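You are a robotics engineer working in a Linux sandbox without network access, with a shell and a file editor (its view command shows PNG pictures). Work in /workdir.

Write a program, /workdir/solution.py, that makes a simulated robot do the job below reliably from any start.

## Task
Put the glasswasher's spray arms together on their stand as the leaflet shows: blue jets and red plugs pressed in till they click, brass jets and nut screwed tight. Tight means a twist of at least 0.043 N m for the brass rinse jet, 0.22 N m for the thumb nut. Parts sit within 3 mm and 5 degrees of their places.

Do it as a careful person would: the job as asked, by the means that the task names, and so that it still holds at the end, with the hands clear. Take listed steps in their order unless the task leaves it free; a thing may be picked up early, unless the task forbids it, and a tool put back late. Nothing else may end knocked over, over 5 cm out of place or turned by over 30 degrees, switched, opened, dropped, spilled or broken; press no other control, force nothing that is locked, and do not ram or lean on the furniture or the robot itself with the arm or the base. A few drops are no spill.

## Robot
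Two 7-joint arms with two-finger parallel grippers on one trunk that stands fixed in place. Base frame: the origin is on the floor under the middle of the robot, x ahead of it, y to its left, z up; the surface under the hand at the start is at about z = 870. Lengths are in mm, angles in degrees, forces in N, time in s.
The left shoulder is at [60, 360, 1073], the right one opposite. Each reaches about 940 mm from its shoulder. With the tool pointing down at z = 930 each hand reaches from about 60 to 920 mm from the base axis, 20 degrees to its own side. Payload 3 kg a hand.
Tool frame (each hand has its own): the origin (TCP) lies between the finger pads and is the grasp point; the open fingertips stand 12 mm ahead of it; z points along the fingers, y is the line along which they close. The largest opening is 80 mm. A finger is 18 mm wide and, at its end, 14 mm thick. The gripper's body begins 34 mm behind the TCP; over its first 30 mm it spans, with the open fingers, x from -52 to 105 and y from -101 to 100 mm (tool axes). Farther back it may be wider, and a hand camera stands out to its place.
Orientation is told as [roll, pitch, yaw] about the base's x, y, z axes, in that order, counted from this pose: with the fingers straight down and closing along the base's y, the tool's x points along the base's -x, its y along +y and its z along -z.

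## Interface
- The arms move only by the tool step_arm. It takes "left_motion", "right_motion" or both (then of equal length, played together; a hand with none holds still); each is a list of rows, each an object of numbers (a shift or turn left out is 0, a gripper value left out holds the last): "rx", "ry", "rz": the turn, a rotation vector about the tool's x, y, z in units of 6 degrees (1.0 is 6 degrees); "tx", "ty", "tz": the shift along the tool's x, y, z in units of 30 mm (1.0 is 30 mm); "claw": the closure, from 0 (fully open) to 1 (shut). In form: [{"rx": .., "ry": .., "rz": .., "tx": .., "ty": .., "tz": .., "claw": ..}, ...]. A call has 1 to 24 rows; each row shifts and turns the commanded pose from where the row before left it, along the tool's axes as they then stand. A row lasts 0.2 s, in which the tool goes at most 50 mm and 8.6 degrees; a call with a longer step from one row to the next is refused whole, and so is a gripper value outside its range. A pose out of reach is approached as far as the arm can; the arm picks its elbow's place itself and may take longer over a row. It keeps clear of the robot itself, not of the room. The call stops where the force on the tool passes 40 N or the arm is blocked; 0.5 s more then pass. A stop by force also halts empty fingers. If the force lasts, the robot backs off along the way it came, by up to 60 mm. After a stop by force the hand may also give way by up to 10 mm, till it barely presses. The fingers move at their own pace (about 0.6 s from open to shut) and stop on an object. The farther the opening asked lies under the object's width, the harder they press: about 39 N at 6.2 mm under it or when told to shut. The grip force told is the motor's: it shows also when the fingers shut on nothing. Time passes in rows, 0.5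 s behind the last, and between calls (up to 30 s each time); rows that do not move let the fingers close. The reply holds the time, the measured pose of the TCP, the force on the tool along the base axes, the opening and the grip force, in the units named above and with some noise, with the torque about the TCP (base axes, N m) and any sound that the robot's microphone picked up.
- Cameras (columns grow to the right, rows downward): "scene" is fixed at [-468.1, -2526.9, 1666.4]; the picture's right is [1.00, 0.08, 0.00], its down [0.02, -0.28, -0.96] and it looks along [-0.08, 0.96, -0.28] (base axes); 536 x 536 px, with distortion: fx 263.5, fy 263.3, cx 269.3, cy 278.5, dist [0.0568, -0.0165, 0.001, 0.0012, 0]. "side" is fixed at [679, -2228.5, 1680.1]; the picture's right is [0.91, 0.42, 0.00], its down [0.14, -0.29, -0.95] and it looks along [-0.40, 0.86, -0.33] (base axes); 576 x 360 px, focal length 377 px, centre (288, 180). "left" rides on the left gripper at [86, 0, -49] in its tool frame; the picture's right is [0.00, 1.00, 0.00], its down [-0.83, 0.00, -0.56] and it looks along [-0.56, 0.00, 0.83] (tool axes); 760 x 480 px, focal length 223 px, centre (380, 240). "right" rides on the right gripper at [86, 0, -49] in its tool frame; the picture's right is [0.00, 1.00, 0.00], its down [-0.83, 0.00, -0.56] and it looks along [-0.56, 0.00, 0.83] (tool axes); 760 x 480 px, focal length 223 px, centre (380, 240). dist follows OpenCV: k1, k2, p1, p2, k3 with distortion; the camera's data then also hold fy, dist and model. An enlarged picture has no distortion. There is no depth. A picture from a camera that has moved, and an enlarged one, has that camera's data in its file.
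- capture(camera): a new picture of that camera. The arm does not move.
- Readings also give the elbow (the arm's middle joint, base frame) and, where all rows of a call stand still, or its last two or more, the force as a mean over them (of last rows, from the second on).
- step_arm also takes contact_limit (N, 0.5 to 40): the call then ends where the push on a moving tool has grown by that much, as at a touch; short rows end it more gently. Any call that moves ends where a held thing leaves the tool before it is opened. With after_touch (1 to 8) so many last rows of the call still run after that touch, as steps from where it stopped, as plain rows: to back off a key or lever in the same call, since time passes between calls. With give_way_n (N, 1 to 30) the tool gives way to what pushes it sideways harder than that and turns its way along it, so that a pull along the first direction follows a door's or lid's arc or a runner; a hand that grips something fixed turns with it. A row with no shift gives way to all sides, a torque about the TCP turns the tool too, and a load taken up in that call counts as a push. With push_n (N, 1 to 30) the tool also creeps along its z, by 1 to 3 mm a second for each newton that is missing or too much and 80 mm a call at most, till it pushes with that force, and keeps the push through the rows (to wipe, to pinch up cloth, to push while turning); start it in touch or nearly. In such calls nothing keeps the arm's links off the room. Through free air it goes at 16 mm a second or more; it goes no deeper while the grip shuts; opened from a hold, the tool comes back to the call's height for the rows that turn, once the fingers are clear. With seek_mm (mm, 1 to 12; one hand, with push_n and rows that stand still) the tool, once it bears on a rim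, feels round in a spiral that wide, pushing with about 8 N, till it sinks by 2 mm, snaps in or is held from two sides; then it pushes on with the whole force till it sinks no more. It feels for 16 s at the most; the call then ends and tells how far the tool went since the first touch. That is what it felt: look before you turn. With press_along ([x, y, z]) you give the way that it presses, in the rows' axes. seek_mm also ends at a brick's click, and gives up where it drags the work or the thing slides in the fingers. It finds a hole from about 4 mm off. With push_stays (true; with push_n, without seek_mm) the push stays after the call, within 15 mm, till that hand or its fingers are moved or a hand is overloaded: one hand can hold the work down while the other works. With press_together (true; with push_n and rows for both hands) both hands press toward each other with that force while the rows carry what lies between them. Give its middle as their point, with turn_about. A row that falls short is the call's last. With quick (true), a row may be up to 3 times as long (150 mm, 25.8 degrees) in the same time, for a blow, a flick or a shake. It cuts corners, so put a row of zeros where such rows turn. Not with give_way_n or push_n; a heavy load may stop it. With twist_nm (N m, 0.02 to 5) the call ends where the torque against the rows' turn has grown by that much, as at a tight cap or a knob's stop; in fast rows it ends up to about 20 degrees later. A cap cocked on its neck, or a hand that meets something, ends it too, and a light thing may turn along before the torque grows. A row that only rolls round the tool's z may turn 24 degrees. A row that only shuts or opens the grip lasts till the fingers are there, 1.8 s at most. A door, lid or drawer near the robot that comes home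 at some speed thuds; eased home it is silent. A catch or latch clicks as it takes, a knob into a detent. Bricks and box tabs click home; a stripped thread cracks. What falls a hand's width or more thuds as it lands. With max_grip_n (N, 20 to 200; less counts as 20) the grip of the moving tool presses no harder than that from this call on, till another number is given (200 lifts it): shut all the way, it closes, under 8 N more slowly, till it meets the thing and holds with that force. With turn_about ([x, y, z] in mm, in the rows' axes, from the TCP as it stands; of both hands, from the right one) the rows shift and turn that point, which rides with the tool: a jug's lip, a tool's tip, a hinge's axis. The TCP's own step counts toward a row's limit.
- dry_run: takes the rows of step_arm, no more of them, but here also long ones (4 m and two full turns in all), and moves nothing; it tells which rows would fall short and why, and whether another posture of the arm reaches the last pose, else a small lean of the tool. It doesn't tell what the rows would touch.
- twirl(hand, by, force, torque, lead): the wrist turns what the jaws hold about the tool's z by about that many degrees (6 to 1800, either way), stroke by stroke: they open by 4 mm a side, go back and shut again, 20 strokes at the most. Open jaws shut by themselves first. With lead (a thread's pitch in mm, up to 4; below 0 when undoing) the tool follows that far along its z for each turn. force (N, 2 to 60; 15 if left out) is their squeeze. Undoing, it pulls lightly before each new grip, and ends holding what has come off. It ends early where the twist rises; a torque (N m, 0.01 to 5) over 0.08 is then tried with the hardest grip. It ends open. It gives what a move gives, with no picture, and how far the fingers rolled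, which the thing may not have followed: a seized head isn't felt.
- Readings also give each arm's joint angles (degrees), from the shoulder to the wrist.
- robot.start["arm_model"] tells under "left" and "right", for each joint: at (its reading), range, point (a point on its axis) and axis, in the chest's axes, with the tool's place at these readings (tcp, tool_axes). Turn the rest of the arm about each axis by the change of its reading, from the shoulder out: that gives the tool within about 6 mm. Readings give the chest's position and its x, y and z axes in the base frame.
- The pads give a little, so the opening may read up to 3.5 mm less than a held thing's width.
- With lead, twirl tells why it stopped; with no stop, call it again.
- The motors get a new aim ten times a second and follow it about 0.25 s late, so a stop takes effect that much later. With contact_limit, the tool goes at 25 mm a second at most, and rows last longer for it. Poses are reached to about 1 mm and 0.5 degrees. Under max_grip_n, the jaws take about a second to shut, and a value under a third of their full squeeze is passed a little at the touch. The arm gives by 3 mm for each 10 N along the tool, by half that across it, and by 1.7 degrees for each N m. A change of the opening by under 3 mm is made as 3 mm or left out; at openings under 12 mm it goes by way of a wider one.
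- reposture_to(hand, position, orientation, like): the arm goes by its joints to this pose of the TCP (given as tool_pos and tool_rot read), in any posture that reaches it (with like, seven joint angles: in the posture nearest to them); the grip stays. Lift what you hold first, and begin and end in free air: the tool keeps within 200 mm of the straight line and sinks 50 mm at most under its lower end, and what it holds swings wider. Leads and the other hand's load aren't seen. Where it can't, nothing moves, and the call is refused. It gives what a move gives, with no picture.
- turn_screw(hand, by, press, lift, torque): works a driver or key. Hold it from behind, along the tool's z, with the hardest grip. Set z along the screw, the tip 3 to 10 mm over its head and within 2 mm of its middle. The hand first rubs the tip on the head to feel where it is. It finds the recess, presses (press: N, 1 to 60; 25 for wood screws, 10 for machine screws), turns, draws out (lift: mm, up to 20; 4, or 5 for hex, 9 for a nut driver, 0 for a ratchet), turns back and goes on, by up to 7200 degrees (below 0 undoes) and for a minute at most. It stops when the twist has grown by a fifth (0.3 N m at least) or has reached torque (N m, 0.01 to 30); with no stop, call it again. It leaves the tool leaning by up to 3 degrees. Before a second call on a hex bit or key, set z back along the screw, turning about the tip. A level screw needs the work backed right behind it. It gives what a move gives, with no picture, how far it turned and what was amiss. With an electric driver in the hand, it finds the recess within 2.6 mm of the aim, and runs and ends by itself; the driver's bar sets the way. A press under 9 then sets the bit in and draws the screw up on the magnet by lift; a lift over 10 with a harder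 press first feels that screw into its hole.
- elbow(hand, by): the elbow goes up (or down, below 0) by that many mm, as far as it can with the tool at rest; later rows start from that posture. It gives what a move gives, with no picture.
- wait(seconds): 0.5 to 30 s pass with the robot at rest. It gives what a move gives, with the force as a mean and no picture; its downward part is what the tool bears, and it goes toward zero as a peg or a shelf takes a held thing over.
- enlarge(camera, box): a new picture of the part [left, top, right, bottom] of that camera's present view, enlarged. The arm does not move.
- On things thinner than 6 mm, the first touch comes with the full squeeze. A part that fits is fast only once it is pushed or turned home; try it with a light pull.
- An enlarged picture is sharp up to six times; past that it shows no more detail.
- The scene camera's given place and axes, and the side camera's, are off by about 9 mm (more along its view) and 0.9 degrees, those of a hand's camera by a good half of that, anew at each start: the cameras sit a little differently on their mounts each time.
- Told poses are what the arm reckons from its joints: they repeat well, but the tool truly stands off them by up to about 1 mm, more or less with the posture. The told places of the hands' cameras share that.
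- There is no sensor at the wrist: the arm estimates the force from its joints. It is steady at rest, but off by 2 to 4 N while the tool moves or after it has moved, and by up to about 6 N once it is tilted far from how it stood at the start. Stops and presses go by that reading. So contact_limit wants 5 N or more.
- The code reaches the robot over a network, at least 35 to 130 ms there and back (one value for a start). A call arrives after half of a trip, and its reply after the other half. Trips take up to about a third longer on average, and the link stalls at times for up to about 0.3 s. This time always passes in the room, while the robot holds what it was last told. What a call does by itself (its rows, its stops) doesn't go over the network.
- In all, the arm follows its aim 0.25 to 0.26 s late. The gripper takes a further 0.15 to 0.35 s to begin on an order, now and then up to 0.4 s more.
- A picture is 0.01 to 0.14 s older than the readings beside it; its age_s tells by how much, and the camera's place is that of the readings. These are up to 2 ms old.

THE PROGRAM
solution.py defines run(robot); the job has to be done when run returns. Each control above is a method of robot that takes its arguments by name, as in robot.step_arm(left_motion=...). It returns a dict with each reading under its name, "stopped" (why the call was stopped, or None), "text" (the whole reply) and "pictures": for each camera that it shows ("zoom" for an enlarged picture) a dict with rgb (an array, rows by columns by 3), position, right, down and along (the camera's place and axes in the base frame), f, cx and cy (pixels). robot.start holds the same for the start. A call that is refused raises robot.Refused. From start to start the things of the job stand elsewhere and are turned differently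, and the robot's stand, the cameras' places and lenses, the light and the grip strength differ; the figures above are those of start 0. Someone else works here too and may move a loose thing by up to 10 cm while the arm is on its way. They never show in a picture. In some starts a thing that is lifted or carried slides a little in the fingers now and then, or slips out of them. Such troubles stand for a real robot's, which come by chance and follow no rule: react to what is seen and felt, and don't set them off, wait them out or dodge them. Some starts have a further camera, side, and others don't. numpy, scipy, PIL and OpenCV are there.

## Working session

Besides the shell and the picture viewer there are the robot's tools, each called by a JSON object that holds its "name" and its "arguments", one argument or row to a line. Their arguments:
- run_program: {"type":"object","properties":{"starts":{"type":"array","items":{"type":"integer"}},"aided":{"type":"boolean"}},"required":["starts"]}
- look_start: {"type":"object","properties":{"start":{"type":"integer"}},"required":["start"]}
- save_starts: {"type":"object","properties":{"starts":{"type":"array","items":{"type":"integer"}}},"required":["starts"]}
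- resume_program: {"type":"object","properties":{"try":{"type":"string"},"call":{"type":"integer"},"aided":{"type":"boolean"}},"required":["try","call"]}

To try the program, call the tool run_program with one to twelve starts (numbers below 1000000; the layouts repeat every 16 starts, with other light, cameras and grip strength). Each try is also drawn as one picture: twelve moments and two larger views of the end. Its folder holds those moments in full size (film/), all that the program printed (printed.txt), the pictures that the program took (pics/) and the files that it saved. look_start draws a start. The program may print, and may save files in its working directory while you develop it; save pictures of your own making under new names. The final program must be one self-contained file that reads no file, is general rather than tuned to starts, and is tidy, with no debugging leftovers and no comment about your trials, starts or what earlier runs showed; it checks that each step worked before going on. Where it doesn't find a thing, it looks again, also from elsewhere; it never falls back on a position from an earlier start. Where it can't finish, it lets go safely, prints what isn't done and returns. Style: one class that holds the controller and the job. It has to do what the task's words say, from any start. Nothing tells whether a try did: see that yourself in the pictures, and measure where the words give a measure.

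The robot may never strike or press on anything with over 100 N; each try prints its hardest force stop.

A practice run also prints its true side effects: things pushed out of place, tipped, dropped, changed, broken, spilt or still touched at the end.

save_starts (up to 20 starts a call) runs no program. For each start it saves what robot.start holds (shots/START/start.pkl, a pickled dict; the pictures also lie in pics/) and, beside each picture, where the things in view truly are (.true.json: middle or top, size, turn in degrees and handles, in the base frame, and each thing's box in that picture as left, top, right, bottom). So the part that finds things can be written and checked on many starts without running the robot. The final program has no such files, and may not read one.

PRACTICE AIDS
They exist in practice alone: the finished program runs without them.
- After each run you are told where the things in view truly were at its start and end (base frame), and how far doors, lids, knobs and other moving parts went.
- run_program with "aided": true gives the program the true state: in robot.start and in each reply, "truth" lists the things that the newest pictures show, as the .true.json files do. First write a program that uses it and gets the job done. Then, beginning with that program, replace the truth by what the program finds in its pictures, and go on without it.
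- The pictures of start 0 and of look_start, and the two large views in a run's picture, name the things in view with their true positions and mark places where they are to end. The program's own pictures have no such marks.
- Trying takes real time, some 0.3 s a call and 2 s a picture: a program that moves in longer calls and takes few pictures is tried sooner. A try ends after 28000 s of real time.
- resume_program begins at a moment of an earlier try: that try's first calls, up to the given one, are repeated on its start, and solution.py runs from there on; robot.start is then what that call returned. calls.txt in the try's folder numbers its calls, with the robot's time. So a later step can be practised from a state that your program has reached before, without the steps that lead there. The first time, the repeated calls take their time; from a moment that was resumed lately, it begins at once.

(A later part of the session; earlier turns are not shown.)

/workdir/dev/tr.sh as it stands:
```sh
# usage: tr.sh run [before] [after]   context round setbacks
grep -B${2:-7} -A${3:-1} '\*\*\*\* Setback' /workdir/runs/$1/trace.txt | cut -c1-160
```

```bash
cd /workdir; for n in 50 53 55; do echo "=== $n"; sh dev/tr.sh 033_start$n 7 6 | cut -c1-170; done
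```

```text
=== 50
[149 337s] PICK blue jet [-27.2, 289.0, 7.5] t90 h-9 s0.74 left [-28.4, 289.2, 15.5, 0.0, -9.1] o25 c13
[155 352s]   seen blue jet [-27.8, 283.3, 7.5] t90 h-8 s0.82
[157 359s]   lower 0.5 [0.8, 0.5] [-0.4, 0.3, 1.3] 
[159 362s]   got [-28.6, 283.9, 41.3, 0.4, -8.0] w14.8 True
[159 362s] DOWN
[160 362s]   held [4.4, 0.0, 8.4] p-89.7 y-0.0 -> [4.8, 0.0, 7.4] p-89.9 y-0.2 s0.68
[162 364s]   !! step_arm None stopped in row 10 (left hand): the held thing left the tool; the commanded pose is now the measured one
**** Setback: the left hand did not get through: stopped in row 10 (left hand): the held thing left the tool; the commanded pose is now the measured one.
[167 374s]   inspect [0. 0. 0.] ['91.2/0.5'] s0.60
[191 487s] SURVEY [655.4 -25.2 878. ] missing []
[191 487s] PICK blue jet [-168.4, 125.4, -0.5] t90 h-40 s0.70 left [-168.2, 125.3, 9.3, 15.0, -40.2] o25 c14
[195 523s]   seen blue jet [-168.7, 125.0, -0.3] t90 h-41 s0.86
[197 529s]   lower -0.3 [-0.0, -0.3] [0.0, -0.4, 1.9] 
[199 532s]   got [-168.2, 124.7, 34.8, 14.8, -40.7] w14.8 True
--
[391 838s] PICK red plug [65.7, 300.8, 13.4] t0 h-95 s0.70 left [65.7, 300.8, 22.0, 0.0, -18.0] o31 c4
[395 844s]   seen red plug [65.0, 300.3, 13.6] t0 h-50 s0.84
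[397 850s]   lower -0.4 [0.2, -0.3] [-1.5, -0.1, 0.3] 
[399 852s]   got [65.9, 300.4, 46.9, -0.4, -19.8] w20.7 True
[399 852s] IN 136 [-1.6, 137.0, 84.8, -0.3, -39.7] lack0.4
[402 855s]   seat [-2.1, 137.5, 71.3] t0.2 h90.6 s0.70
[403 855s]   held [0.8, 0.0, 12.6] p-0.3 y-0.0 -> [1.6, -0.2, 12.1] p-1.3 y0.5 s0.74
**** Setback: the red plug has shifted between the fingers.
[408 864s]   inspect [0. 0. 0.] ['90.8/0.4'] s0.66
[408 864s] IN 136 [-1.8, 134.7, 85.6, -1.3, -69.7] lack1.2
[413 872s]   seat [-1.7, 137.0, 70.9] t0.4 h90.7 s0.70
[414 872s]   held [1.6, -0.2, 12.1] p-1.3 y0.5 -> [1.1, -0.0, 12.4] p-0.8 y0.1 s0.72
[416 876s]   lower 0.1 [0.2, 0.1] [-0.2, 0.9, 1.7] 
[422 883s]   seat [-1.5, 136.3, 71.1] t0.3 h90.5 s0.71
--
[475 962s]   lower -0.2 [-0.1, -0.0] [0.0, 0.1, 1.2] 
[478 964s]   seat [0.1, 0.2, 69.5] t0.1 h-0.0 s0.48
[478 964s]   gap -0.60 t0.2 s0.65
[478 964s] PICK narrow arm [135.1, -179.9, 8.0] t0 h90 s0.64 right [135.1, -179.9, 15.5, 0.0, 59.8] o44 c1
[482 969s]   seen narrow arm [134.8, -179.9, 8.1] t0 h90 s0.78
[484 973s]   lower -0.2 [0.8, -0.3] [-0.5, 0.9, 1.8] 
[486 976s]   !! step_arm None stopped in row 3 (right hand): the held thing left the tool; the commanded pose is now the measured one
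**** Setback: the right hand was stopped: stopped in row 3 (right hand): the held thing left the tool; the commanded pose is now the measured one.
[489 980s]   inspect [0. 0. 0.] ['91.0/0.4'] s0.70
[495 983s] SURVEY [655.4 -25.2 878. ] missing []
[495 983s] PICK narrow arm [135.0, -180.3, 8.0] t0 h90 s0.65 right [135.0, -180.3, 15.5, 0.0, 89.8] o44 c1
[499 1025s]   seen narrow arm [134.9, -180.4, 8.0] t0 h90 s0.68
[501 1030s]   lower 0.2 [0.1, 0.0] [0.5, 0.3, 0.9] 
[503 1033s]   got [135.4, -180.4, 40.5, 0.0, 90.3] w35.0 True
--
[544 1176s] PICK brass jet [-71.3, -290.7, 7.6] t90 h180 s0.63 right [-70.3, -290.7, 15.5, 0.0, -0.2] o25 c14
[548 1186s]   seen brass jet [-71.2, -291.3, 7.5] t90 h180 s0.83
[552 1195s]   lower -0.8 [-0.2, 0.1] [-1.2, 0.3, 0.4] 
[554 1197s]   got [-70.2, -291.4, 40.4, -0.3, -0.4] w14.8 True
[554 1197s] DOWN
[555 1197s]   held [-4.0, 0.0, 7.3] p89.7 y-0.0 -> [-3.9, -0.0, 7.3] p89.9 y0.2 s0.76
[557 1200s]   !! step_arm None stopped in row 11 (right hand): the held thing left the tool; the commanded pose is now the measured one
**** Setback: the right hand did not get through: stopped in row 11 (right hand): the held thing left the tool; the commanded pose is now the measured one.
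[560 1204s]   inspect [0. 0. 0.] ['91.0/0.4', '89.9/0.1'] s0.65
[582 1282s] SURVEY [655.4 -25.2 878. ] missing []
[582 1282s] PICK brass jet [-146.2, -72.9, -0.4] t90 h-134 s0.80 left [-150.7, -77.5, 7.3, 50.0, -134.1] o25 c11
[589 1312s]   seen brass jet [-146.4, -73.0, -0.4] t90 h-134 s0.81
[591 1318s]   lower 0.1 [1.3, -0.7] [2.2, -0.3, 0.1] 
[593 1321s]   got [-149.9, -77.8, 32.4, 49.9, -134.2] w14.8 True
=== 53
[183 423s]   lower -0.0 [-0.2, 0.4] [-0.7, -0.2, -1.4] 
[189 429s]   seat [-0.4, 76.4, 71.7] t0.3 h89.9 s0.64
[189 429s]   gap 1.40 t0.4 s0.73
[193 436s]   press left True
[197 439s]   seat [0.9, 75.9, 71.7] t0.2 h88.9 s0.63
[197 439s]   gap -0.00 t0.6 s0.67
[197 439s] PICK blue jet [-54.9, 256.0, 7.6] t90 h11 s0.70 left [-56.1, 255.7, 15.5, 0.0, 11.0] o25 c13
**** Setback: the blue jet is not where it was.
[205 455s]   inspect [0. 0. 0.] ['88.5/0.8'] s0.50
[211 458s] SURVEY [705.3  24.6 877.5] missing []
[211 458s] PICK blue jet [-215.2, 68.7, -0.5] t90 h-15 s0.83 left [-207.7, 66.7, 7.6, 45.0, -15.1] o25 c14
[215 496s]   seen blue jet [-214.1, 72.8, -0.3] t90 h-15 s0.77
[217 502s]   lower 0.0 [0.6, -0.4] [0.2, -0.6, 0.8] 
[219 504s]   got [-206.2, 70.8, 32.4, 44.9, -14.6] w14.9 True
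--
[472 898s]   seen narrow arm [140.8, -204.9, 8.0] t0 h86 s0.49
[474 902s]   lower -0.2 [-0.0, 0.3] [-1.6, 0.7, 0.9] 
[476 905s]   got [140.6, -204.4, 41.5, -25.1, 66.6] w34.3 True
[476 905s] IN 0 [0.1, 0.2, 107.7, -25.1, 70.2] lack0.0
[479 909s]   seat [0.1, 0.2, 92.3] t0.1 h0.0 s0.56
[480 909s]   held [7.2, -0.0, 14.9] p-25.1 y0.0 -> [9.5, 0.0, 13.4] p-24.9 y0.2 s0.39
[482 913s]   lower 14.8 [0.1, -0.6] [-2.1, 0.0, 0.8] STOP
**** Setback: the narrow arm did not go in.
[483 914s] IN 0 [2.2, 1.9, 107.4, -24.9, 41.9] lack0.0
[486 916s]   seat [0.1, -0.0, 92.4] t0.0 h0.0 s0.56
[487 916s]   held [9.5, 0.0, 13.4] p-24.9 y0.2 -> [8.5, 0.0, 13.3] p-26.4 y0.0 s0.31
[489 921s]   lower 1.4 [-0.3, -0.2] [-0.5, 2.1, 2.0] 
[492 924s]   seat [0.1, 0.1, 92.2] t0.0 h-0.0 s0.46
[492 924s]   gap -0.05 t0.1 s0.47
=== 55
[366 674s] PICK red plug [9.9, 300.2, 13.9] t2 h-85 s0.66 right [11.3, 302.9, 23.8, -15.0, 60.7] o31 c8
[372 686s]   seen red plug [10.0, 300.4, 13.5] t0 h-68 s0.77
[374 692s]   lower -0.1 [-0.1, -0.6] [0.8, 0.9, 2.0] 
[376 695s]   got [11.2, 302.3, 48.0, -14.8, 60.1] w20.8 True
[376 695s] IN -136 [-3.3, -134.1, 86.4, -14.7, 50.1] lack0.3
[379 699s]   seat [-4.5, -137.4, 71.0] t0.4 h88.1 s0.68
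[380 699s]   held [6.0, 0.0, 13.5] p-14.7 y-0.0 -> [6.5, 0.0, 13.0] p-14.9 y-0.1 s0.68
**** Setback: the red plug has shifted between the fingers.
[383 703s]   inspect [0. 0. 0.] ['88.2/0.7'] s0.64
[383 703s] IN -136 [-3.3, -134.4, 85.5, -14.9, 80.1] lack0.7
[386 707s]   seat [-4.5, -136.9, 70.5] t0.4 h88.0 s0.74
[387 707s]   held [6.5, 0.0, 13.0] p-14.9 y-0.1 -> [6.9, 0.0, 12.8] p-15.1 y-0.1 s0.69
[389 712s]   lower 0.2 [-0.2, -0.1] [-0.1, -0.8, 2.0] 
[395 718s]   seat [-4.2, -136.3, 70.8] t0.1 h88.2 s0.72
```

```bash
cd /workdir; ls; ls src; wc -l src/*.py; ls dev | head -100; free -m
```

```text
__pycache__
dev
my
pics
runs
shots
solution.py
src
start0
a_geometry.py
b_vision.py
c_control.py
d_look.py
e_survey.py
f_plan.py
g_close.py
h_act.py
  325 src/a_geometry.py
  297 src/b_vision.py
  307 src/c_control.py
  157 src/d_look.py
  154 src/e_survey.py
  181 src/f_plan.py
  106 src/g_close.py
  320 src/h_act.py
 1847 total
_all.py
base.py
cache.py
d1.py
data.py
drop.py
e1.py
e2.py
e3.py
e30.py
e31.py
e32.py
e33.py
e34.py
e35.py
e36.py
e37.py
e4.py
e5.py
e6.py
e7.py
ed.py
exp1.py
exp2.py
fit0.py
full.py
giveup.py
helds.py
lib.py
lint.py
mk.sh
mk2.sh
mkexp.py
mkres.py
mont.py
rec.py
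rp.py
sim.py
t1.py
t10.py
t11.py
t12.py
t13.py
t14.py
t15.py
t16.py
t17.py
t18.py
t19.py
t19b.py
t2.py
t20.py
t21.py
t22.py
t23.py
t3.py
t4.py
t5.py
t6.py
t7.py
t8.py
t9.py
tr.sh
truth.py
u1.py
u10.py
u11.py
u12.py
u13.py
u14.py
u15.py
u16.py
u17.py
u18.py
u2.py
u20.py
u21.py
u22.py
u23.py
u24.py
u25.py
u26.py
u27.py
u28.py
u3.py
u30.py
u31.py
u32.py
u33.py
u34.py
u35.py
u36.py
u37.py
u38.py
u39.py
u4.py
u40.py
u41.py
u42.py
u43.py
               total        used        free      shared  buff/cache   available
Mem:            3984         337        3439          13         446        3647
Swap:              0           0           0
```

```bash
cd /workdir; cat src/a_*.py src/b_*.py
```

```text
"""Assemble the glasswasher's spray arms on their stand, in the order of the leaflet.

The hand cameras find the parts by fitting models of them to the edges in the pictures. Grips and
paths are planned on a height map of the bench, and each step is checked before the next one.

Lengths are in mm and angles in degrees. The jaws always close level, so a hand's pose is
(x, y, z, pitch, yaw). A body is a record of a model and its 4 x 4 frame.
"""
from itertools import product
from types import SimpleNamespace as Record

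import cv2
import numpy as np
from numpy.linalg import inv, norm
from scipy.spatial.transform import Rotation


# ---------------------------------------------------------------- geometry

def rigid(x=0, y=0, z=0, rx=0, ry=0, rz=0):
    """Frames made of a shift and a rotation vector. The arguments may be arrays."""
    values = np.stack(np.broadcast_arrays(x, y, z, rx, ry, rz), -1).astype(float)
    flat = values.reshape(-1, 6)
    frames = np.tile(np.eye(4), (len(flat), 1, 1))
    frames[:, :3, :3] = Rotation.from_rotvec(flat[:, 3:], degrees=True).as_matrix()
    frames[:, :3, 3] = flat[:, :3]
    return frames.reshape(values.shape[:-1] + (4, 4))


def rotate(frames, vectors):
    return vectors @ np.swapaxes(frames[..., :3, :3], -1, -2)


def carry(frames, points):
    return rotate(frames, points) + frames[..., None, :3, 3]


def unit(vectors):
    return vectors / (norm(vectors, axis=-1, keepdims=True) + 1e-9)


def dot(a, b):
    return (a * b).sum(-1)


def wrap(angle, period=360):
    return (angle + period / 2) % period - period / 2


def heading(vectors):
    return np.degrees(np.arctan2(vectors[..., 1], vectors[..., 0]))


def tilt(frame):
    """The angle between a frame's z and the vertical."""
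    return np.degrees(np.arccos(np.clip(frame[2, 2], -1, 1)))


def span(low, high, step):
    return np.linspace(low, high, max(2, int(np.ceil((high - low) / step)) + 1))


def around(reach, step):
    return np.arange(-round(reach / step), round(reach / step) + 1) * step


def grid(*axes):
    """All combinations of the given values, one row for each axis."""
    return np.array(np.meshgrid(*axes, indexing='ij'), float).reshape(len(axes), -1)


def perimeter(polygon, step):
    corners = np.array(polygon, float)
    return np.vstack([np.linspace(a, b, int(norm(b - a) / step) + 1, endpoint=False)
                      for a, b in zip(corners, np.roll(corners, -1, 0))])


def thin(rows, most):
    return rows[np.linspace(0, len(rows) - 1, min(most, len(rows))).astype(int)]


def tool_frame(poses):
    x, y, z, pitch, yaw = np.moveaxis(np.asarray(poses, float), -1, 0)
    return rigid(x, y, z, rz=yaw) @ rigid(ry=pitch + 180)


def raised(pose, lift):
    return pose + np.array([0, 0, lift, 0, 0])


# ---------------------------------------------------------------- models

def circles(profile, step):
    """Points and tangents of the circles about z that pass through the given (r, z)."""
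    r, z, angle = np.array([(r, z, angle) for r, z in profile for angle in np.linspace(
        0, 2 * np.pi, int(2 * np.pi * r / step) + 1, endpoint=False)]).T
    return np.c_[r * np.cos(angle), r * np.sin(angle), z, -np.sin(angle), np.cos(angle), 0 * z]


def lathe(profile, x=0, faint=()):
    """A turned solid. Its (r, z) profile runs anticlockwise; faint corners show no edge."""
    profile = np.array(profile, float)
    radius, bottom, top = profile[:, 0].max(), profile[:, 1].min(), profile[:, 1].max()
    section = np.zeros((int((top - bottom + 2) * 10), int((radius + 1) * 10)), np.uint8)
    cv2.fillPoly(section, [np.rint((profile - [0, bottom - 1]) * 10).astype(np.int32)], 1)
    spacing = np.sqrt(radius) / 2.5
    flanks = [(r0 + (r1 - r0) * t, z0 + (z1 - z0) * t, (r1 - r0) / (z1 - z0))
              for (r0, z0), (r1, z1) in zip(profile, profile[1:]) if z1 > z0
              for t in span(0.15, 0.85, spacing / (z1 - z0))]
    rims = circles([corner for i, corner in enumerate(profile) if corner[0] and i not in faint], spacing)
    return Record(at=np.array([x, 0, 0.0]), profile=profile, radius=radius, bottom=bottom, top=top,
                  section=cv2.erode(section, np.ones((5, 5), np.uint8)) > 0,
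                  rims=rims, flanks=np.array(flanks), surface=circles(perimeter(profile, 0.7), 0.7)[:, :3])


def model(lathes=(), blocks=(), lines=(), **traits):
    """A thing made of turned solids, blocks (two corners) and drawn lines (two ends)."""
    faces = [grid(span(low[0], high[0], 0.7), span(low[1], high[1], 0.7), [low[2], high[2]]).T
             for low, high in blocks if lathes]
    marks = [np.r_[a + t * (b - a), unit(b - a)] for a, b in np.array(lines, float) for t in span(0, 1, 0.1)]
    return Record(**traits, lathes=lathes, blocks=np.array(blocks, float), lines=np.reshape(marks, (-1, 6)),
                  surface=np.vstack([np.empty((0, 3))] + [s.surface + s.at for s in lathes] + faces))


def crown(shape, most, solids=slice(None)):
    """The edges round the tops of a model's solids, which show from anywhere above."""
    return thin(np.vstack([s.rims[s.rims[:, 2] == s.top] + np.r_[s.at, 0, 0, 0] for s in shape.lathes[solids]]), most)


def head_of(kind):
    """A part without its stem, which a socket hides."""
    profile = kind.lathes[0].profile
    return model([lathe([(0, 0), *profile[profile[:, 1] >= 0][1:]])], band=kind.band) if kind.stem else kind


def with_insert(shape, kind, socket):
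    """An arm's model with one more jet or plug in it."""
    head = lathe(head_of(kind).lathes[0].profile + [0, kind.seat], socket, faint=(1,))
    return model([*shape.lathes, head], shape.blocks, band=shape.band)


def body(shape, frame):
    return Record(model=shape, frame=frame)


def changed(record, **values):
    return Record(**{**vars(record), **values})


def position(thing):
    return thing.frame[:3, 3]


def middle(part):
    """The middle of the band by which a part is gripped."""
    return position(part) + part.frame[:3, 2] * np.mean(part.model.band)


def askew(part):
    """Tell whether a part neither stands nor lies squarely."""
    return abs(wrap(tilt(part.frame), 90)) > 5


def leaning(tilts, headings):
    """Turns that lean z by each of the tilts toward each of the headings."""
    by, toward = grid(tilts, headings)
    return rigid(rz=toward) @ rigid(ry=by)


def sockets(profile, radii):
    return [lathe(profile, side * radius, faint=(0, 1)) for radius in radii for side in (1, -1)]


def hub(bore, chamfer, radius, top):
    return lathe([(bore, 0), (radius, 0), (radius, top), (chamfer, top), (bore, top + bore - chamfer)], faint=(0,))


UPRIGHT, INVERTED, LYING = leaning([0], [0]), leaning([180], [0]), leaning([90], range(0, 360, 15))
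ANY_STANCE = (UPRIGHT, INVERTED, LYING, leaning((20, 40, 65, 115, 140, 160), range(0, 360, 45)))
EITHER_END_UP = (UPRIGHT, LYING[:12], leaning([22], range(0, 360, 45)))
FLAT = (UPRIGHT, leaning([15], range(0, 360, 90)))
ANY_HEADING = (rigid(rz=np.arange(0, 180, 1.5)),)
ANY_COLOUR = [((0, 0, 0), (360, 1, 9))]


def kind_of(name, lathes, blocks=(), count=1, vivid=True, stances=ANY_STANCE, stem=0, arm=None, proud=0,
            twist=None, nozzle=False, **traits):
    """A kind of part.

    colours  ranges of hue (shifted by 30 degrees, so that red does not wrap), saturation and value
    vivid    whether the colour alone gives it away
    nozzle   whether its tip shows a dark hole
    least    the likeness from which it counts as found
    band     the heights between which it is gripped
    seat     the height of its origin when it is home, over the board or over its arm's underside
    stem     how far it reaches into its socket; these lie at radii along its arm
    proud    how far over its seat it rests until it is pressed or screwed home
    slack    how far over that it may be let go
    twist    how it is screwed tight
    lever    how far from its hub an arm is pushed round, and lag the angle by which it trails the fingers
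    """
    return model(lathes, blocks, name=name, count=count, vivid=vivid, stances=stances, stem=stem, arm=arm,
                 proud=proud, twist=twist, nozzle=nozzle, radius=lathes[0].radius, **traits)


STAND = model([lathe([(0, 0), (65, 0), (65, 12.8), (61, 16.9), (0, 16.9)]),
               lathe([(0, 16.9), (22, 16.9), (20, 40), (0, 40)]),
               lathe([(0, 40), (8, 40), (8, 107.5), (6.6, 109.4), (3.9, 109.4), (3.9, 125), (2.8, 127.4),
                      (0, 127.4)], faint=(1, 4))],
              name='stand', colours=[((242, 0.35, 0), (262, 0.75, 1.9))], band=(110, 127.4), top=127.4)
RING = kind_of('white ring', [hub(8.5, 9.5, 18, 8)], colours=[((0, 0, 1.6), (360, 0.2, 9))], vivid=False,
               least=0.55, stances=FLAT, band=(0, 8), seat=40, slack=55)
WIDE_ARM = kind_of('wide arm', [hub(8.3, 9.9, 22.9, 22.2)]
                   + sockets([(4.3, 16), (8.5, 16), (8.5, 23.2), (5.3, 23.2), (4.3, 22.3)], (45.5, 75.5, 105.5))
                   + sockets([(6.7, 16), (11, 16), (11, 23.2), (7.6, 23.2), (6.7, 22.3)], (136,)),
                   [((-151, -14, 0), (-20, 14, 16)), ((20, -14, 0), (151, 14, 16))], colours=ANY_COLOUR,
                   vivid=False, least=0.42, stances=ANY_HEADING, band=(0, 22.2), seat=48, slack=45, lever=121,
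                   lag=0.3)
BLUE_JET = kind_of('blue jet', [lathe([(0, -6), (3.2, -6), (4.1, -4.9), (4.1, 0), (7.5, 0), (7.5, 10), (4, 13.5),
                                       (0, 13.5)])], count=6,
                   colours=[((236, 0.585, 0.6), (262, 1, 9)), ((236, 0.7, 0.15), (266, 1, 9))], least=0.33,
                   band=(0, 10), seat=23.2, stem=6, arm=WIDE_ARM, radii=(45.5, 75.5, 105.5), proud=1, slack=2.5,
                   nozzle=True)
PLUG = kind_of('red plug', [lathe([(0, -6), (5.6, -6), (6.5, -4.9), (6.5, 0), (10.5, 0), (10.5, 8.8), (9, 10.4),
                                   (0, 10.4)])], count=2, colours=[((20, 0.6, 0.5), (41, 1, 9))], least=0.35,
               band=(0, 8.8), seat=23.2, stem=6, arm=WIDE_ARM, radii=(136,), proud=1, slack=2.5)
SLEEVE = kind_of('green sleeve', [hub(8.5, 9.5, 13.5, 22)], colours=[((135, 0.38, 0.1), (195, 1, 9))], least=0.42,
                 stances=EITHER_END_UP, band=(0, 22), seat=70.2, slack=25)
NARROW_ARM = kind_of('narrow arm', [hub(8.5, 10, 17, 16)]
                     + sockets([(4.35, 12), (7.5, 12), (7.5, 18.7), (5, 18.7), (4.35, 18)], (62, 132)),
                     [((-145, -8, 0), (-15, 8, 12)), ((15, -8, 0), (145, 8, 12))], colours=ANY_COLOUR,
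                     vivid=False, least=0.45, stances=ANY_HEADING, band=(0, 16), seat=92.2, slack=8, lever=97,
                     lag=1.1)
BRASS_JET = kind_of('brass jet', [lathe([(0, -5.5), (3, -5.5), (4, -4.3), (4, 0), (7.5, 0), (7.5, 10), (4, 13.5),
                                         (0, 13.5)])], count=4, colours=[((42, 0.47, 0.15), (92, 1, 9))], least=0.33,
                    band=(0, 10), seat=18.7, stem=5.5, arm=NARROW_ARM, radii=(62, 132), proud=4, slack=0.2,
                    twist=dict(force=15, torque=0.07, lead=1.25), nozzle=True)
WASHER = kind_of('washer', [lathe([(4.5, 0), (14, 0), (14, 3), (4.5, 3)], faint=(0,))],
                 colours=[((0, 0, 0.6), (360, 0.3, 9))], vivid=False, least=0.58, stances=FLAT, band=(0, 3),
                 seat=109.4, slack=6)
NUT = kind_of('thumb nut', [lathe([(4.35, 0), (10.5, 0), (10.5, 6), (17, 6), (17, 18), (4.35, 18)])],
              colours=[((0, 0, 0), (360, 0.5, 0.7))], least=0.24, band=(6, 18), seat=112.4, proud=7.6, slack=4,
              twist=dict(force=20, torque=0.3, lead=1.25))
LEAFLET_ORDER = (RING, WIDE_ARM, BLUE_JET, PLUG, SLEEVE, NARROW_ARM, BRASS_JET, WASHER, NUT)
ARMS = (WIDE_ARM, NARROW_ARM)

# Blocks on the board as (x from, x to, y from, y to, top), relative to the foot of the stand.
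TABLE_TOP, HOLDER_TOP = -8, 9
HOLDERS = ((54, 76, -300, -150), (-1, 21, 150, 260), (54, 76, 150, 260), (-5, 25, 285, 315), (50, 80, 285, 315),
           (-6, 16, -136, -114), (-3, 13, -258, -242))
BOARD = ((-90, 178, -360, 360, 0), *((*holder, HOLDER_TOP) for holder in HOLDERS))
PINS = ((-3, 13, -133, -117, 17), (1, 9, -254, -246, 16))
# The bench round the board holds bottles, cloths and plates. The hands stay over these blocks.
KEEP_OUT = ((185, 700, -900, -325, 285), (270, 700, -900, 900, 55), (330, 700, -900, 900, 260),
            (-250, 700, 440, 900, 30))
LEAFLET_LEAN, LEAFLET_HEIGHT = 31, 268


# ---------------------------------------------------------------- the robot's shape

SIDES = {'left': 1, 'right': -1}
CAMERA_MOUNT = rigid(86, 0, -49, ry=-34.17) @ rigid(rz=90)
PAD_HALF_WIDTH, PAD_TOP, PAD_TIP, FULL_OPENING = 8.75, -5.3, 12.3, 80


def extrusion(polygon, low, high, step, jaw=False):
    """Points of an (x, z) outline drawn out along y. A last column tells how they move with the jaws."""
    points = np.array([(x, y, z, jaw) for x, z in perimeter(polygon, step) for y in span(low, high, step)])
    return np.vstack([points, points * [1, -1, 1, -1]])


def rectangle(x0, x1, z0, z1):
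    return (x0, z0), (x1, z0), (x1, z1), (x0, z1)


FINGERS = np.vstack([
    extrusion(rectangle(-PAD_HALF_WIDTH, PAD_HALF_WIDTH, PAD_TOP, PAD_TIP), 0, 14.2, 2.5, True),
    extrusion(rectangle(-7, 7, -22, -10), 11, 18, 4, True),
    extrusion(rectangle(-8, 8, -34, -20), 12, 25, 4, True)])
HAND = np.vstack([
    extrusion([(-15, -34), (15, -34), (26, -90), (-26, -90)], 0, 88, 9),
    extrusion([(-17, -46), (17, -46), (26, -90), (-26, -90)], 94, 99, 9),
    extrusion(rectangle(-52, -30, -84, -46), 0, 15, 9),
    extrusion([(72, -54), (93, -40), (105, -57), (84, -72)], 0, 18, 9)])


def jaws(opening):
    """The hand as its own camera sees it, with the edges of the pads as lines."""
    inner, half = opening / 2, PAD_HALF_WIDTH
    blocks = [((-9.5, inner - 0.3, -6), (9.5, inner + 15, 13)), ((-11, inner + 6, -34), (11, inner + 28, -5))]
    lines = [((half, inner + 9.4, -4), (half, inner + 9.4, 7)),
             ((1 - half, inner + 8.4, PAD_TOP), (half - 1, inner + 8.4, PAD_TOP)),
             ((-half, inner + 1.5, PAD_TOP), (-half, inner + 7, PAD_TOP)),
             ((half, inner + 3, PAD_TOP), (half, inner + 8, PAD_TOP)),
             ((half, inner + 2, 9.3), (half, inner + 8, 9.3))]
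    blocks, lines = (np.vstack([pairs, np.multiply(pairs, [1, -1, 1])]) for pairs in (blocks, lines))
    return model(blocks=[*blocks, ((-17, -101, -90), (17, 101, -33))]), model(lines=lines)


def posture(hand, poses):
    """The arm with its elbow up: its room to the nearest limit, and points on its wrist and forearm."""
    def across(vectors, axes):
        return unit(vectors - axes * dot(vectors, axes)[..., None])

    frames, shoulder = tool_frame(poses), np.array([60, 360 * SIDES[hand], 1073])
    axis = frames[..., :3, 2]
    flange = frames[..., :3, 3] - 207 * axis
    forearm = unit(flange - shoulder)
    for _ in range(4):
        inward = -across(forearm, axis)
        wrist = flange + 88 * inward
        line, reach = unit(wrist - shoulder), norm(wrist - shoulder, axis=-1)
        bend = np.arccos(np.clip((reach ** 2 + 393 ** 2 - 327 ** 2) / (2 * 393 * reach), -1, 1))[..., None] + 0.21
< truncated lines 314-343 >
...arest pixels' values; outside the picture, those of its border."""
    column = np.clip(pixels[..., 0] + 0.5, 0, image.shape[1] - 1).astype(int)
    row = np.clip(pixels[..., 1] + 0.5, 0, image.shape[0] - 1).astype(int)
    return image[row, column]


def in_sight(view, points, others):
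    """Tell which points lie in the picture and are hidden by none of the other bodies."""
    pixels = project(view, points)
    seen = (points[:, 2] > 20) & ((pixels > 3) & (pixels < np.array(view.soft.shape[1::-1]) - 4)).all(1)
    for other in others:
        back = inv(other.frame)
        index = np.flatnonzero(seen)
        start = carry(back, points[index])
        way, length = unit(back[:3, 3] - start), norm(points[index], axis=1)
        for corners in other.model.blocks:
            hits = (corners[:, None] - start) / (way + 1e-12)
            enter, leave = hits.min(0).max(1), hits.max(0).min(1)
            seen[index[np.minimum(leave, length) > np.maximum(enter, 0) + 0.5]] = False
        for solid in other.model.lathes:
            size = np.hypot(solid.radius, (solid.top - solid.bottom) / 2)
            offset = solid.at + [0, 0, (solid.top + solid.bottom) / 2] - start
            along = dot(offset, way)
            near = (dot(offset, offset) - along ** 2 < size ** 2) & (along > -size) & (along < length)
            steps = np.maximum(along[near, None] + np.linspace(-size, size, 48), 0)
            x, y, z = np.moveaxis(start[near, None] + way[near, None] * steps[..., None] - solid.at, -1, 0)
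            inside = sample(solid.section, np.stack([np.hypot(x, y), z - solid.bottom + 1], -1) * 10)
            seen[index[near][inside.any(1)]] = False
    return seen


def outline(view, shape, frame, others, most=400, streaks=False):
    """The visible edges of a model, as rows of a point and a tangent in the model's own axes.

    With streaks, the lines along its round faces that light and shade follow take their place.
    """
    edges = [shape.lines]
    for solid in shape.lathes:
        eye = inv(frame)[:3, 3] - solid.at
        r, z, slope = solid.flanks.T
        cosine = (r + slope * (eye[2] - z)) / (np.hypot(eye[0], eye[1]) + 1e-6)
        own = [] if streaks else [solid.rims]
        for side in span(-0.8, 0.8, 0.3) if streaks else (1, -1):
            angle = np.arctan2(eye[1], eye[0]) + side * np.arccos(np.clip(cosine, -1, 1))
            c, s = np.cos(angle), np.sin(angle)
            own.append(np.c_[r * c, r * s, z, slope * c, slope * s, np.ones_like(z)][abs(cosine) < 1])
        edges.append(np.vstack(own) + np.r_[solid.at, 0, 0, 0])
    edges = np.vstack(edges)
    edges = thin(edges[in_sight(view, carry(frame, edges[:, :3]), [])], 2 * most)
    return thin(edges[in_sight(view, carry(frame, edges[:, :3]), [body(shape, frame), *others])], most)


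def image_edges(view, edges, frames):
    """Where the edges fall in the picture, and their directions there."""
    points, tangents = carry(frames, edges[:, :3]), rotate(frames, edges[:, 3:])
    return project(view, points), unit(tangents[..., :2] * points[..., 2:] - points[..., :2] * tangents[..., 2:])


def edge_field(view, blur):
    """The direction of the picture's edges at this scale, as a doubled angle of length 0 to 1."""
    blur = 2 ** (round(2 * np.log2(max(blur, 0.7))) / 2)
    if blur not in view.fields:
        smooth = cv2.GaussianBlur(view.soft, (0, 0), 0.6 * blur)
        dx, dy = (cv2.Sobel(smooth, -1, *axis, scale=1 / 8) for axis in ((1, 0), (0, 1)))
        xx, yy, xy = ((a * b).sum(2) for a, b in ((dx, dx), (dy, dy), (dx, dy)))
        field = np.dstack([yy - xx, -2 * xy]) / (xx + yy + 25 / (1 + 0.36 * blur ** 2))[..., None]
        field = cv2.GaussianBlur(field, (0, 0), 0.6 * blur)
        field[[0, -1]] = field[:, [0, -1]] = 0
        view.fields[blur] = field
    return view.fields[blur]


def agreement(view, edges, frames, blur):
    """How well the picture's edges follow a model's in each of the frames: 1 at best."""
    pixels, ways = image_edges(view, edges, frames)
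    field, (c, s) = sample(edge_field(view, blur), pixels), np.moveaxis(ways, -1, 0)
    return (field[..., 0] * (c * c - s * s) + field[..., 1] * 2 * c * s).sum(-1) / max(len(edges), 12)


def colour_mask(view, shape, scale=2):
    """The pixels of a kind's colour, with the gaps that highlights leave at this scale filled in."""
    size = 2 * int(max(1.7 * scale, 3)) + 1
    if (shape.name, size) not in view.masks:
        mask = np.max([cv2.inRange(view.hsv, *colour) for colour in shape.colours], 0)
        mask = cv2.morphologyEx(mask, cv2.MORPH_CLOSE, cv2.getStructuringElement(cv2.MORPH_ELLIPSE, (size, size)))
        view.masks[shape.name, size] = np.pad(mask[1:-1, 1:-1] > 0, 1)
    return view.masks[shape.name, size]


def nearest_edges(view, pixels, normals, window):
    """Search along the normals for the picture's edges; give their places and their strength."""
    offsets = around(window + 1, 0.5)
    across = np.c_[-normals[:, 1], normals[:, 0]]
    profile = 0
    for side in (-1.5, 0, 1.5):
        spots = (pixels + side * across)[:, None] + normals[:, None] * offsets[:, None]
        profile += cv2.remap(view.soft, spots.astype(np.float32), None, cv2.INTER_LINEAR,
                             borderMode=cv2.BORDER_REPLICATE) / 3
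    slope = norm(profile[:, 2:] - profile[:, :-2], axis=2)
    before, here, after, offsets = slope[:, :-2], slope[:, 1:-1], slope[:, 2:], offsets[2:-2]
    peaks = here * ((here > before) & (here >= after))
    best = np.arange(len(pixels)), np.argmax(peaks * np.exp(-1.5 * (offsets / window) ** 2), 1)
    a, b, c = before[best], here[best], after[best]
    offset = offsets[best[1]] + 0.5 * np.clip((a - c) / (2 * (a - 2 * b + c) - 1e-6), -0.5, 0.5)
    return pixels + normals * offset[:, None], np.clip((peaks[best] - 3) / 10, 0, 1)


def sighting(view, shape, place, others):
    """A model in a picture. place gives its frame from the values that are to be found."""
    return Record(view=view, model=shape, place=place, others=others)


def edges_of(seen, values, most=400):
    return outline(seen.view, seen.model, seen.place(values), seen.others, most)


def pixels_per_mm(seen, edges, values):
    return seen.view.focal / np.median(carry(seen.place(values), edges[:, :3])[:, 2])


def best_of(seen, guess, trials, tolerance):
    """Of the trial values (columns) near a guess, those that agree best with the picture."""
    edges = edges_of(seen, guess, 100)
    if not len(edges):
        return guess
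    blur = tolerance * pixels_per_mm(seen, edges, guess)
    return trials[:, agreement(seen.view, edges, seen.place(trials), blur).argmax()]


def fit(sightings, guess, spread, start=None, windows=(7, 5, 3.5, 2.5)):
    """The values that lay the models' edges on the pictures', held to the guess within spread."""
    guess = np.array(guess, float)
    values = guess if start is None else start
    stiffness = 4 / np.array(spread, float) ** 2
    nudges = np.c_[np.zeros(len(guess)), 0.01 * np.eye(len(guess))]
    for window in windows:
        matches = []
        for seen in sightings:
            edges = edges_of(seen, values)
            if len(edges):
                pixels, ways = image_edges(seen.view, edges, seen.place(values))
                normals = ways[:, ::-1] * [1, -1]
                matches.append((seen, edges[:, :3], normals, *nearest_edges(seen.view, pixels, normals, window)))
        for _ in range(3):
            curvature, gradient = np.diag(stiffness), stiffness * (values - guess)
            for seen, points, normals, targets, strength in matches:
                pixels = project(seen.view, carry(seen.place(values[:, None] + nudges), points))
                errors = dot(pixels - targets, normals)
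                slopes = (errors[1:] - errors[0]) / 0.01
                weighted = slopes * strength / (1 + (3 * errors[0] / window) ** 2)
                curvature, gradient = curvature + weighted @ slopes.T, gradient + weighted @ errors[0]
            values = values - np.linalg.solve(curvature, gradient)
    return values


def quality(seen, values):
    """The share of a model's visible edges that the picture shows at their place."""
    edges = edges_of(seen, values)
    if not len(edges):
        return 0
    return agreement(seen.view, edges, seen.place(values), 0.15 * pixels_per_mm(seen, edges, values))


# ---------------------------------------------------------------- finding parts
# From here on a part's frame is given in the axes of the room, or of the tool while it is held.

def refit(view, axes, part, others, spread, trials=None, tolerance=1.5):
    """Shift and turn a part about its middle till it fits a view. Gives it anew, with a score."""
    pivot = rigid(*middle(part))
    seen = sighting(view, part.model, lambda v: axes @ pivot @ rigid(*v) @ inv(pivot) @ part.frame, others)
    values = np.zeros(6) if trials is None else best_of(seen, np.zeros(6), trials, tolerance)
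    scale = view.focal / max((axes @ pivot)[2, 3], 20)
    values = fit([seen], np.zeros(6), spread, values, np.clip(scale * np.array([2, 1.2, 0.7, 0.4]), 2, 12))
    return changed(part, frame=inv(axes) @ seen.place(values), score=quality(seen, values))


def surest(parts):
    return max(parts, key=lambda part: part.score, default=None)


def track(view, axes, part, others, spread, trials, tolerance):
    """Refit a part both from where it was and from the best of the trials. The better fit counts."""
    return surest(refit(view, axes, part, others, spread, *search) for search in ((), (trials, tolerance)))


def trials_for(part, frames):
    """The shifts and turns about a part's middle, as columns, that bring it to these frames."""
    pivot = rigid(*middle(part))
    moves = inv(pivot) @ frames @ inv(part.frame) @ pivot
    return np.c_[moves[:, :3, 3], Rotation.from_matrix(moves[:, :3, :3]).as_rotvec(degrees=True)].T


def propped(view, arm, others):
    """Refit an arm that may have fallen onto something, by scattered trials. Its score is marked down for that.

    Steep trials are left out, and so are those that show it edge-on, which any straight line would match.
    """
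    best, most = changed(arm, score=0), evidence(view, arm, others)
    top, scatter = rigid(z=arm.kind.band[1]), np.random.default_rng(0)
    for reach in (2, 2, 1, 2, 1, 0.5, 1, 0.5, 0.25, 0.25):
        depth, *moves = reach * scatter.normal(0, (5, 2.5, 2.5, 2.5, 12, 2, 2), (3000, 7)).T
        sight = unit(middle(best) - inv(view.room)[:3, 3])
        frames = rigid(*np.outer(sight, depth)) @ best.frame @ top @ rigid(*moves) @ inv(top)
        ways = np.c_[[0, 0, 1], -sight]
        frames = frames[(frames[:, :3, 2] @ ways > np.minimum((0.87, 0.35), best.frame[:3, 2] @ ways)).all(1)]
        found = refit(view, view.room, best, others, (4, 4, 8, 8, 8, 8), trials_for(best, frames), max(reach, 0.6))
        shown = evidence(view, found, others)
        if shown > most and tilt(found.frame) < 32:
            best, most = found, shown
    return changed(best, score=0.85 * best.score)


def scale_at(view, frame):
    return view.focal / max((view.room @ frame)[2, 3], 20)


def coverage(view, part, shifts):
    """How well a part's silhouette covers the patch of its colour under each shift: about 1 at best."""
    points = carry(view.room @ part.frame, part.model.surface)
    centre, scale = points.mean(0), scale_at(view, part.frame)
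    cells = np.rint(project(view, centre + 0.92 * (points - centre)) / (0.8 * scale))
    cells = np.unique(cells @ [1, 1j]).view(float).reshape(-1, 2) * 0.8 * scale
    moves = project(view, centre + rotate(view.room, shifts)) - project(view, centre)
    hits = (2.0 * sample(colour_mask(view, part.kind, scale), cells + moves[:, None]) - 0.9).sum(1)
    return np.maximum(hits, 0) * unit(centre)[2] ** 2 / (6 * part.kind.radius ** 2)


def streakiness(view, part):
    """How well light and shade follow a part's round faces: 0 to 2."""
    frame = view.room @ part.frame
    return 1 + agreement(view, outline(view, part.model, frame, [], 100, True), frame, 0.3 * scale_at(view, part.frame))


def evidence(view, part, others):
    """The length of the picture's edges that a part accounts for, in lengths of its circumference."""
    frame, scale = view.room @ part.frame, scale_at(view, part.frame)
    edges = outline(view, part.model, frame, others)
    cells = np.rint(image_edges(view, edges, frame)[0] / (1.5 * scale))
    edges = edges[np.unique(cells @ [1, 1j], return_index=True)[1]]
    return max(agreement(view, edges, frame, 0.15 * scale), 0) * len(edges) / (5 * part.kind.radius)


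def wrong_way_round(view, part):
    """Tell whether the end that a jet turns to the camera belies its stance. Only the tip has a dark hole."""
    frame, solid = view.room @ part.frame, part.kind.lathes[0]
    facing = -dot(unit(frame[:3, 3]), frame[:3, 2])
    if not part.kind.nozzle or abs(facing) < 0.5:
        return False
    end = solid.top if facing > 0 else solid.bottom
    inner, outer = (sample(view.soft, project(view, carry(frame, circles([(r, end)], 0.3)[:, :3]))).max(1)
                    for r in (0.9, 2.6))
    return (np.percentile(inner, 20) < 0.87 * np.median(outer)) != (facing > 0)


def first_guesses(view, kind, stances, point, reach):
    """The likeliest few of these stances, each shifted to where it suits the view best."""
    pixel, scale = project(view, carry(view.room, point[None])), scale_at(view, rigid(*point))
    shifts = back_project(view, pixel + scale * grid(*[around(reach, 1.25)] * 2).T, point[2]) - point
    shape, moves, guesses = head_of(kind) if stances is UPRIGHT else kind, rigid(*shifts.T), []
    for stance in stances:
        part = Record(kind=kind, model=shape, frame=rigid(*point) @ stance @ rigid(z=-np.mean(kind.band)),
                      fitted=False, stagings=0)
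        edges = outline(view, shape, view.room @ part.frame, [], 70) if kind.vivid else crown(kind, 70)
        scores = agreement(view, edges, view.room @ moves @ part.frame, scale)
        if kind.vivid:
            scores = (1 + scores) * coverage(view, part, shifts)
        part.frame = moves[scores.argmax()] @ part.frame
        part.score = scores.max() * (streakiness(view, part) if kind.vivid else 1)
        guesses.append(part)
    return sorted(guesses, key=lambda part: -part.score)[:5 if kind.vivid else 2]


def likeness(view, part, others):
    """How surely a view shows a part just so."""
    if part.kind.vivid:
        covered = coverage(view, part, np.zeros((1, 3)))[0] * (0.5 if wrong_way_round(view, part) else 1)
        return 0.5 * np.sqrt(evidence(view, part, others)) * covered * streakiness(view, part)
    tops = carry(view.room @ part.frame, crown(part.model, 70)[:, :3] * [0.9, 0.9, 1] + [0, 0, 0.5])
    shown = in_sight(view, tops, others) & sample(colour_mask(view, part.kind), project(view, tops))
    return part.score * shown.mean() ** 0.3
```

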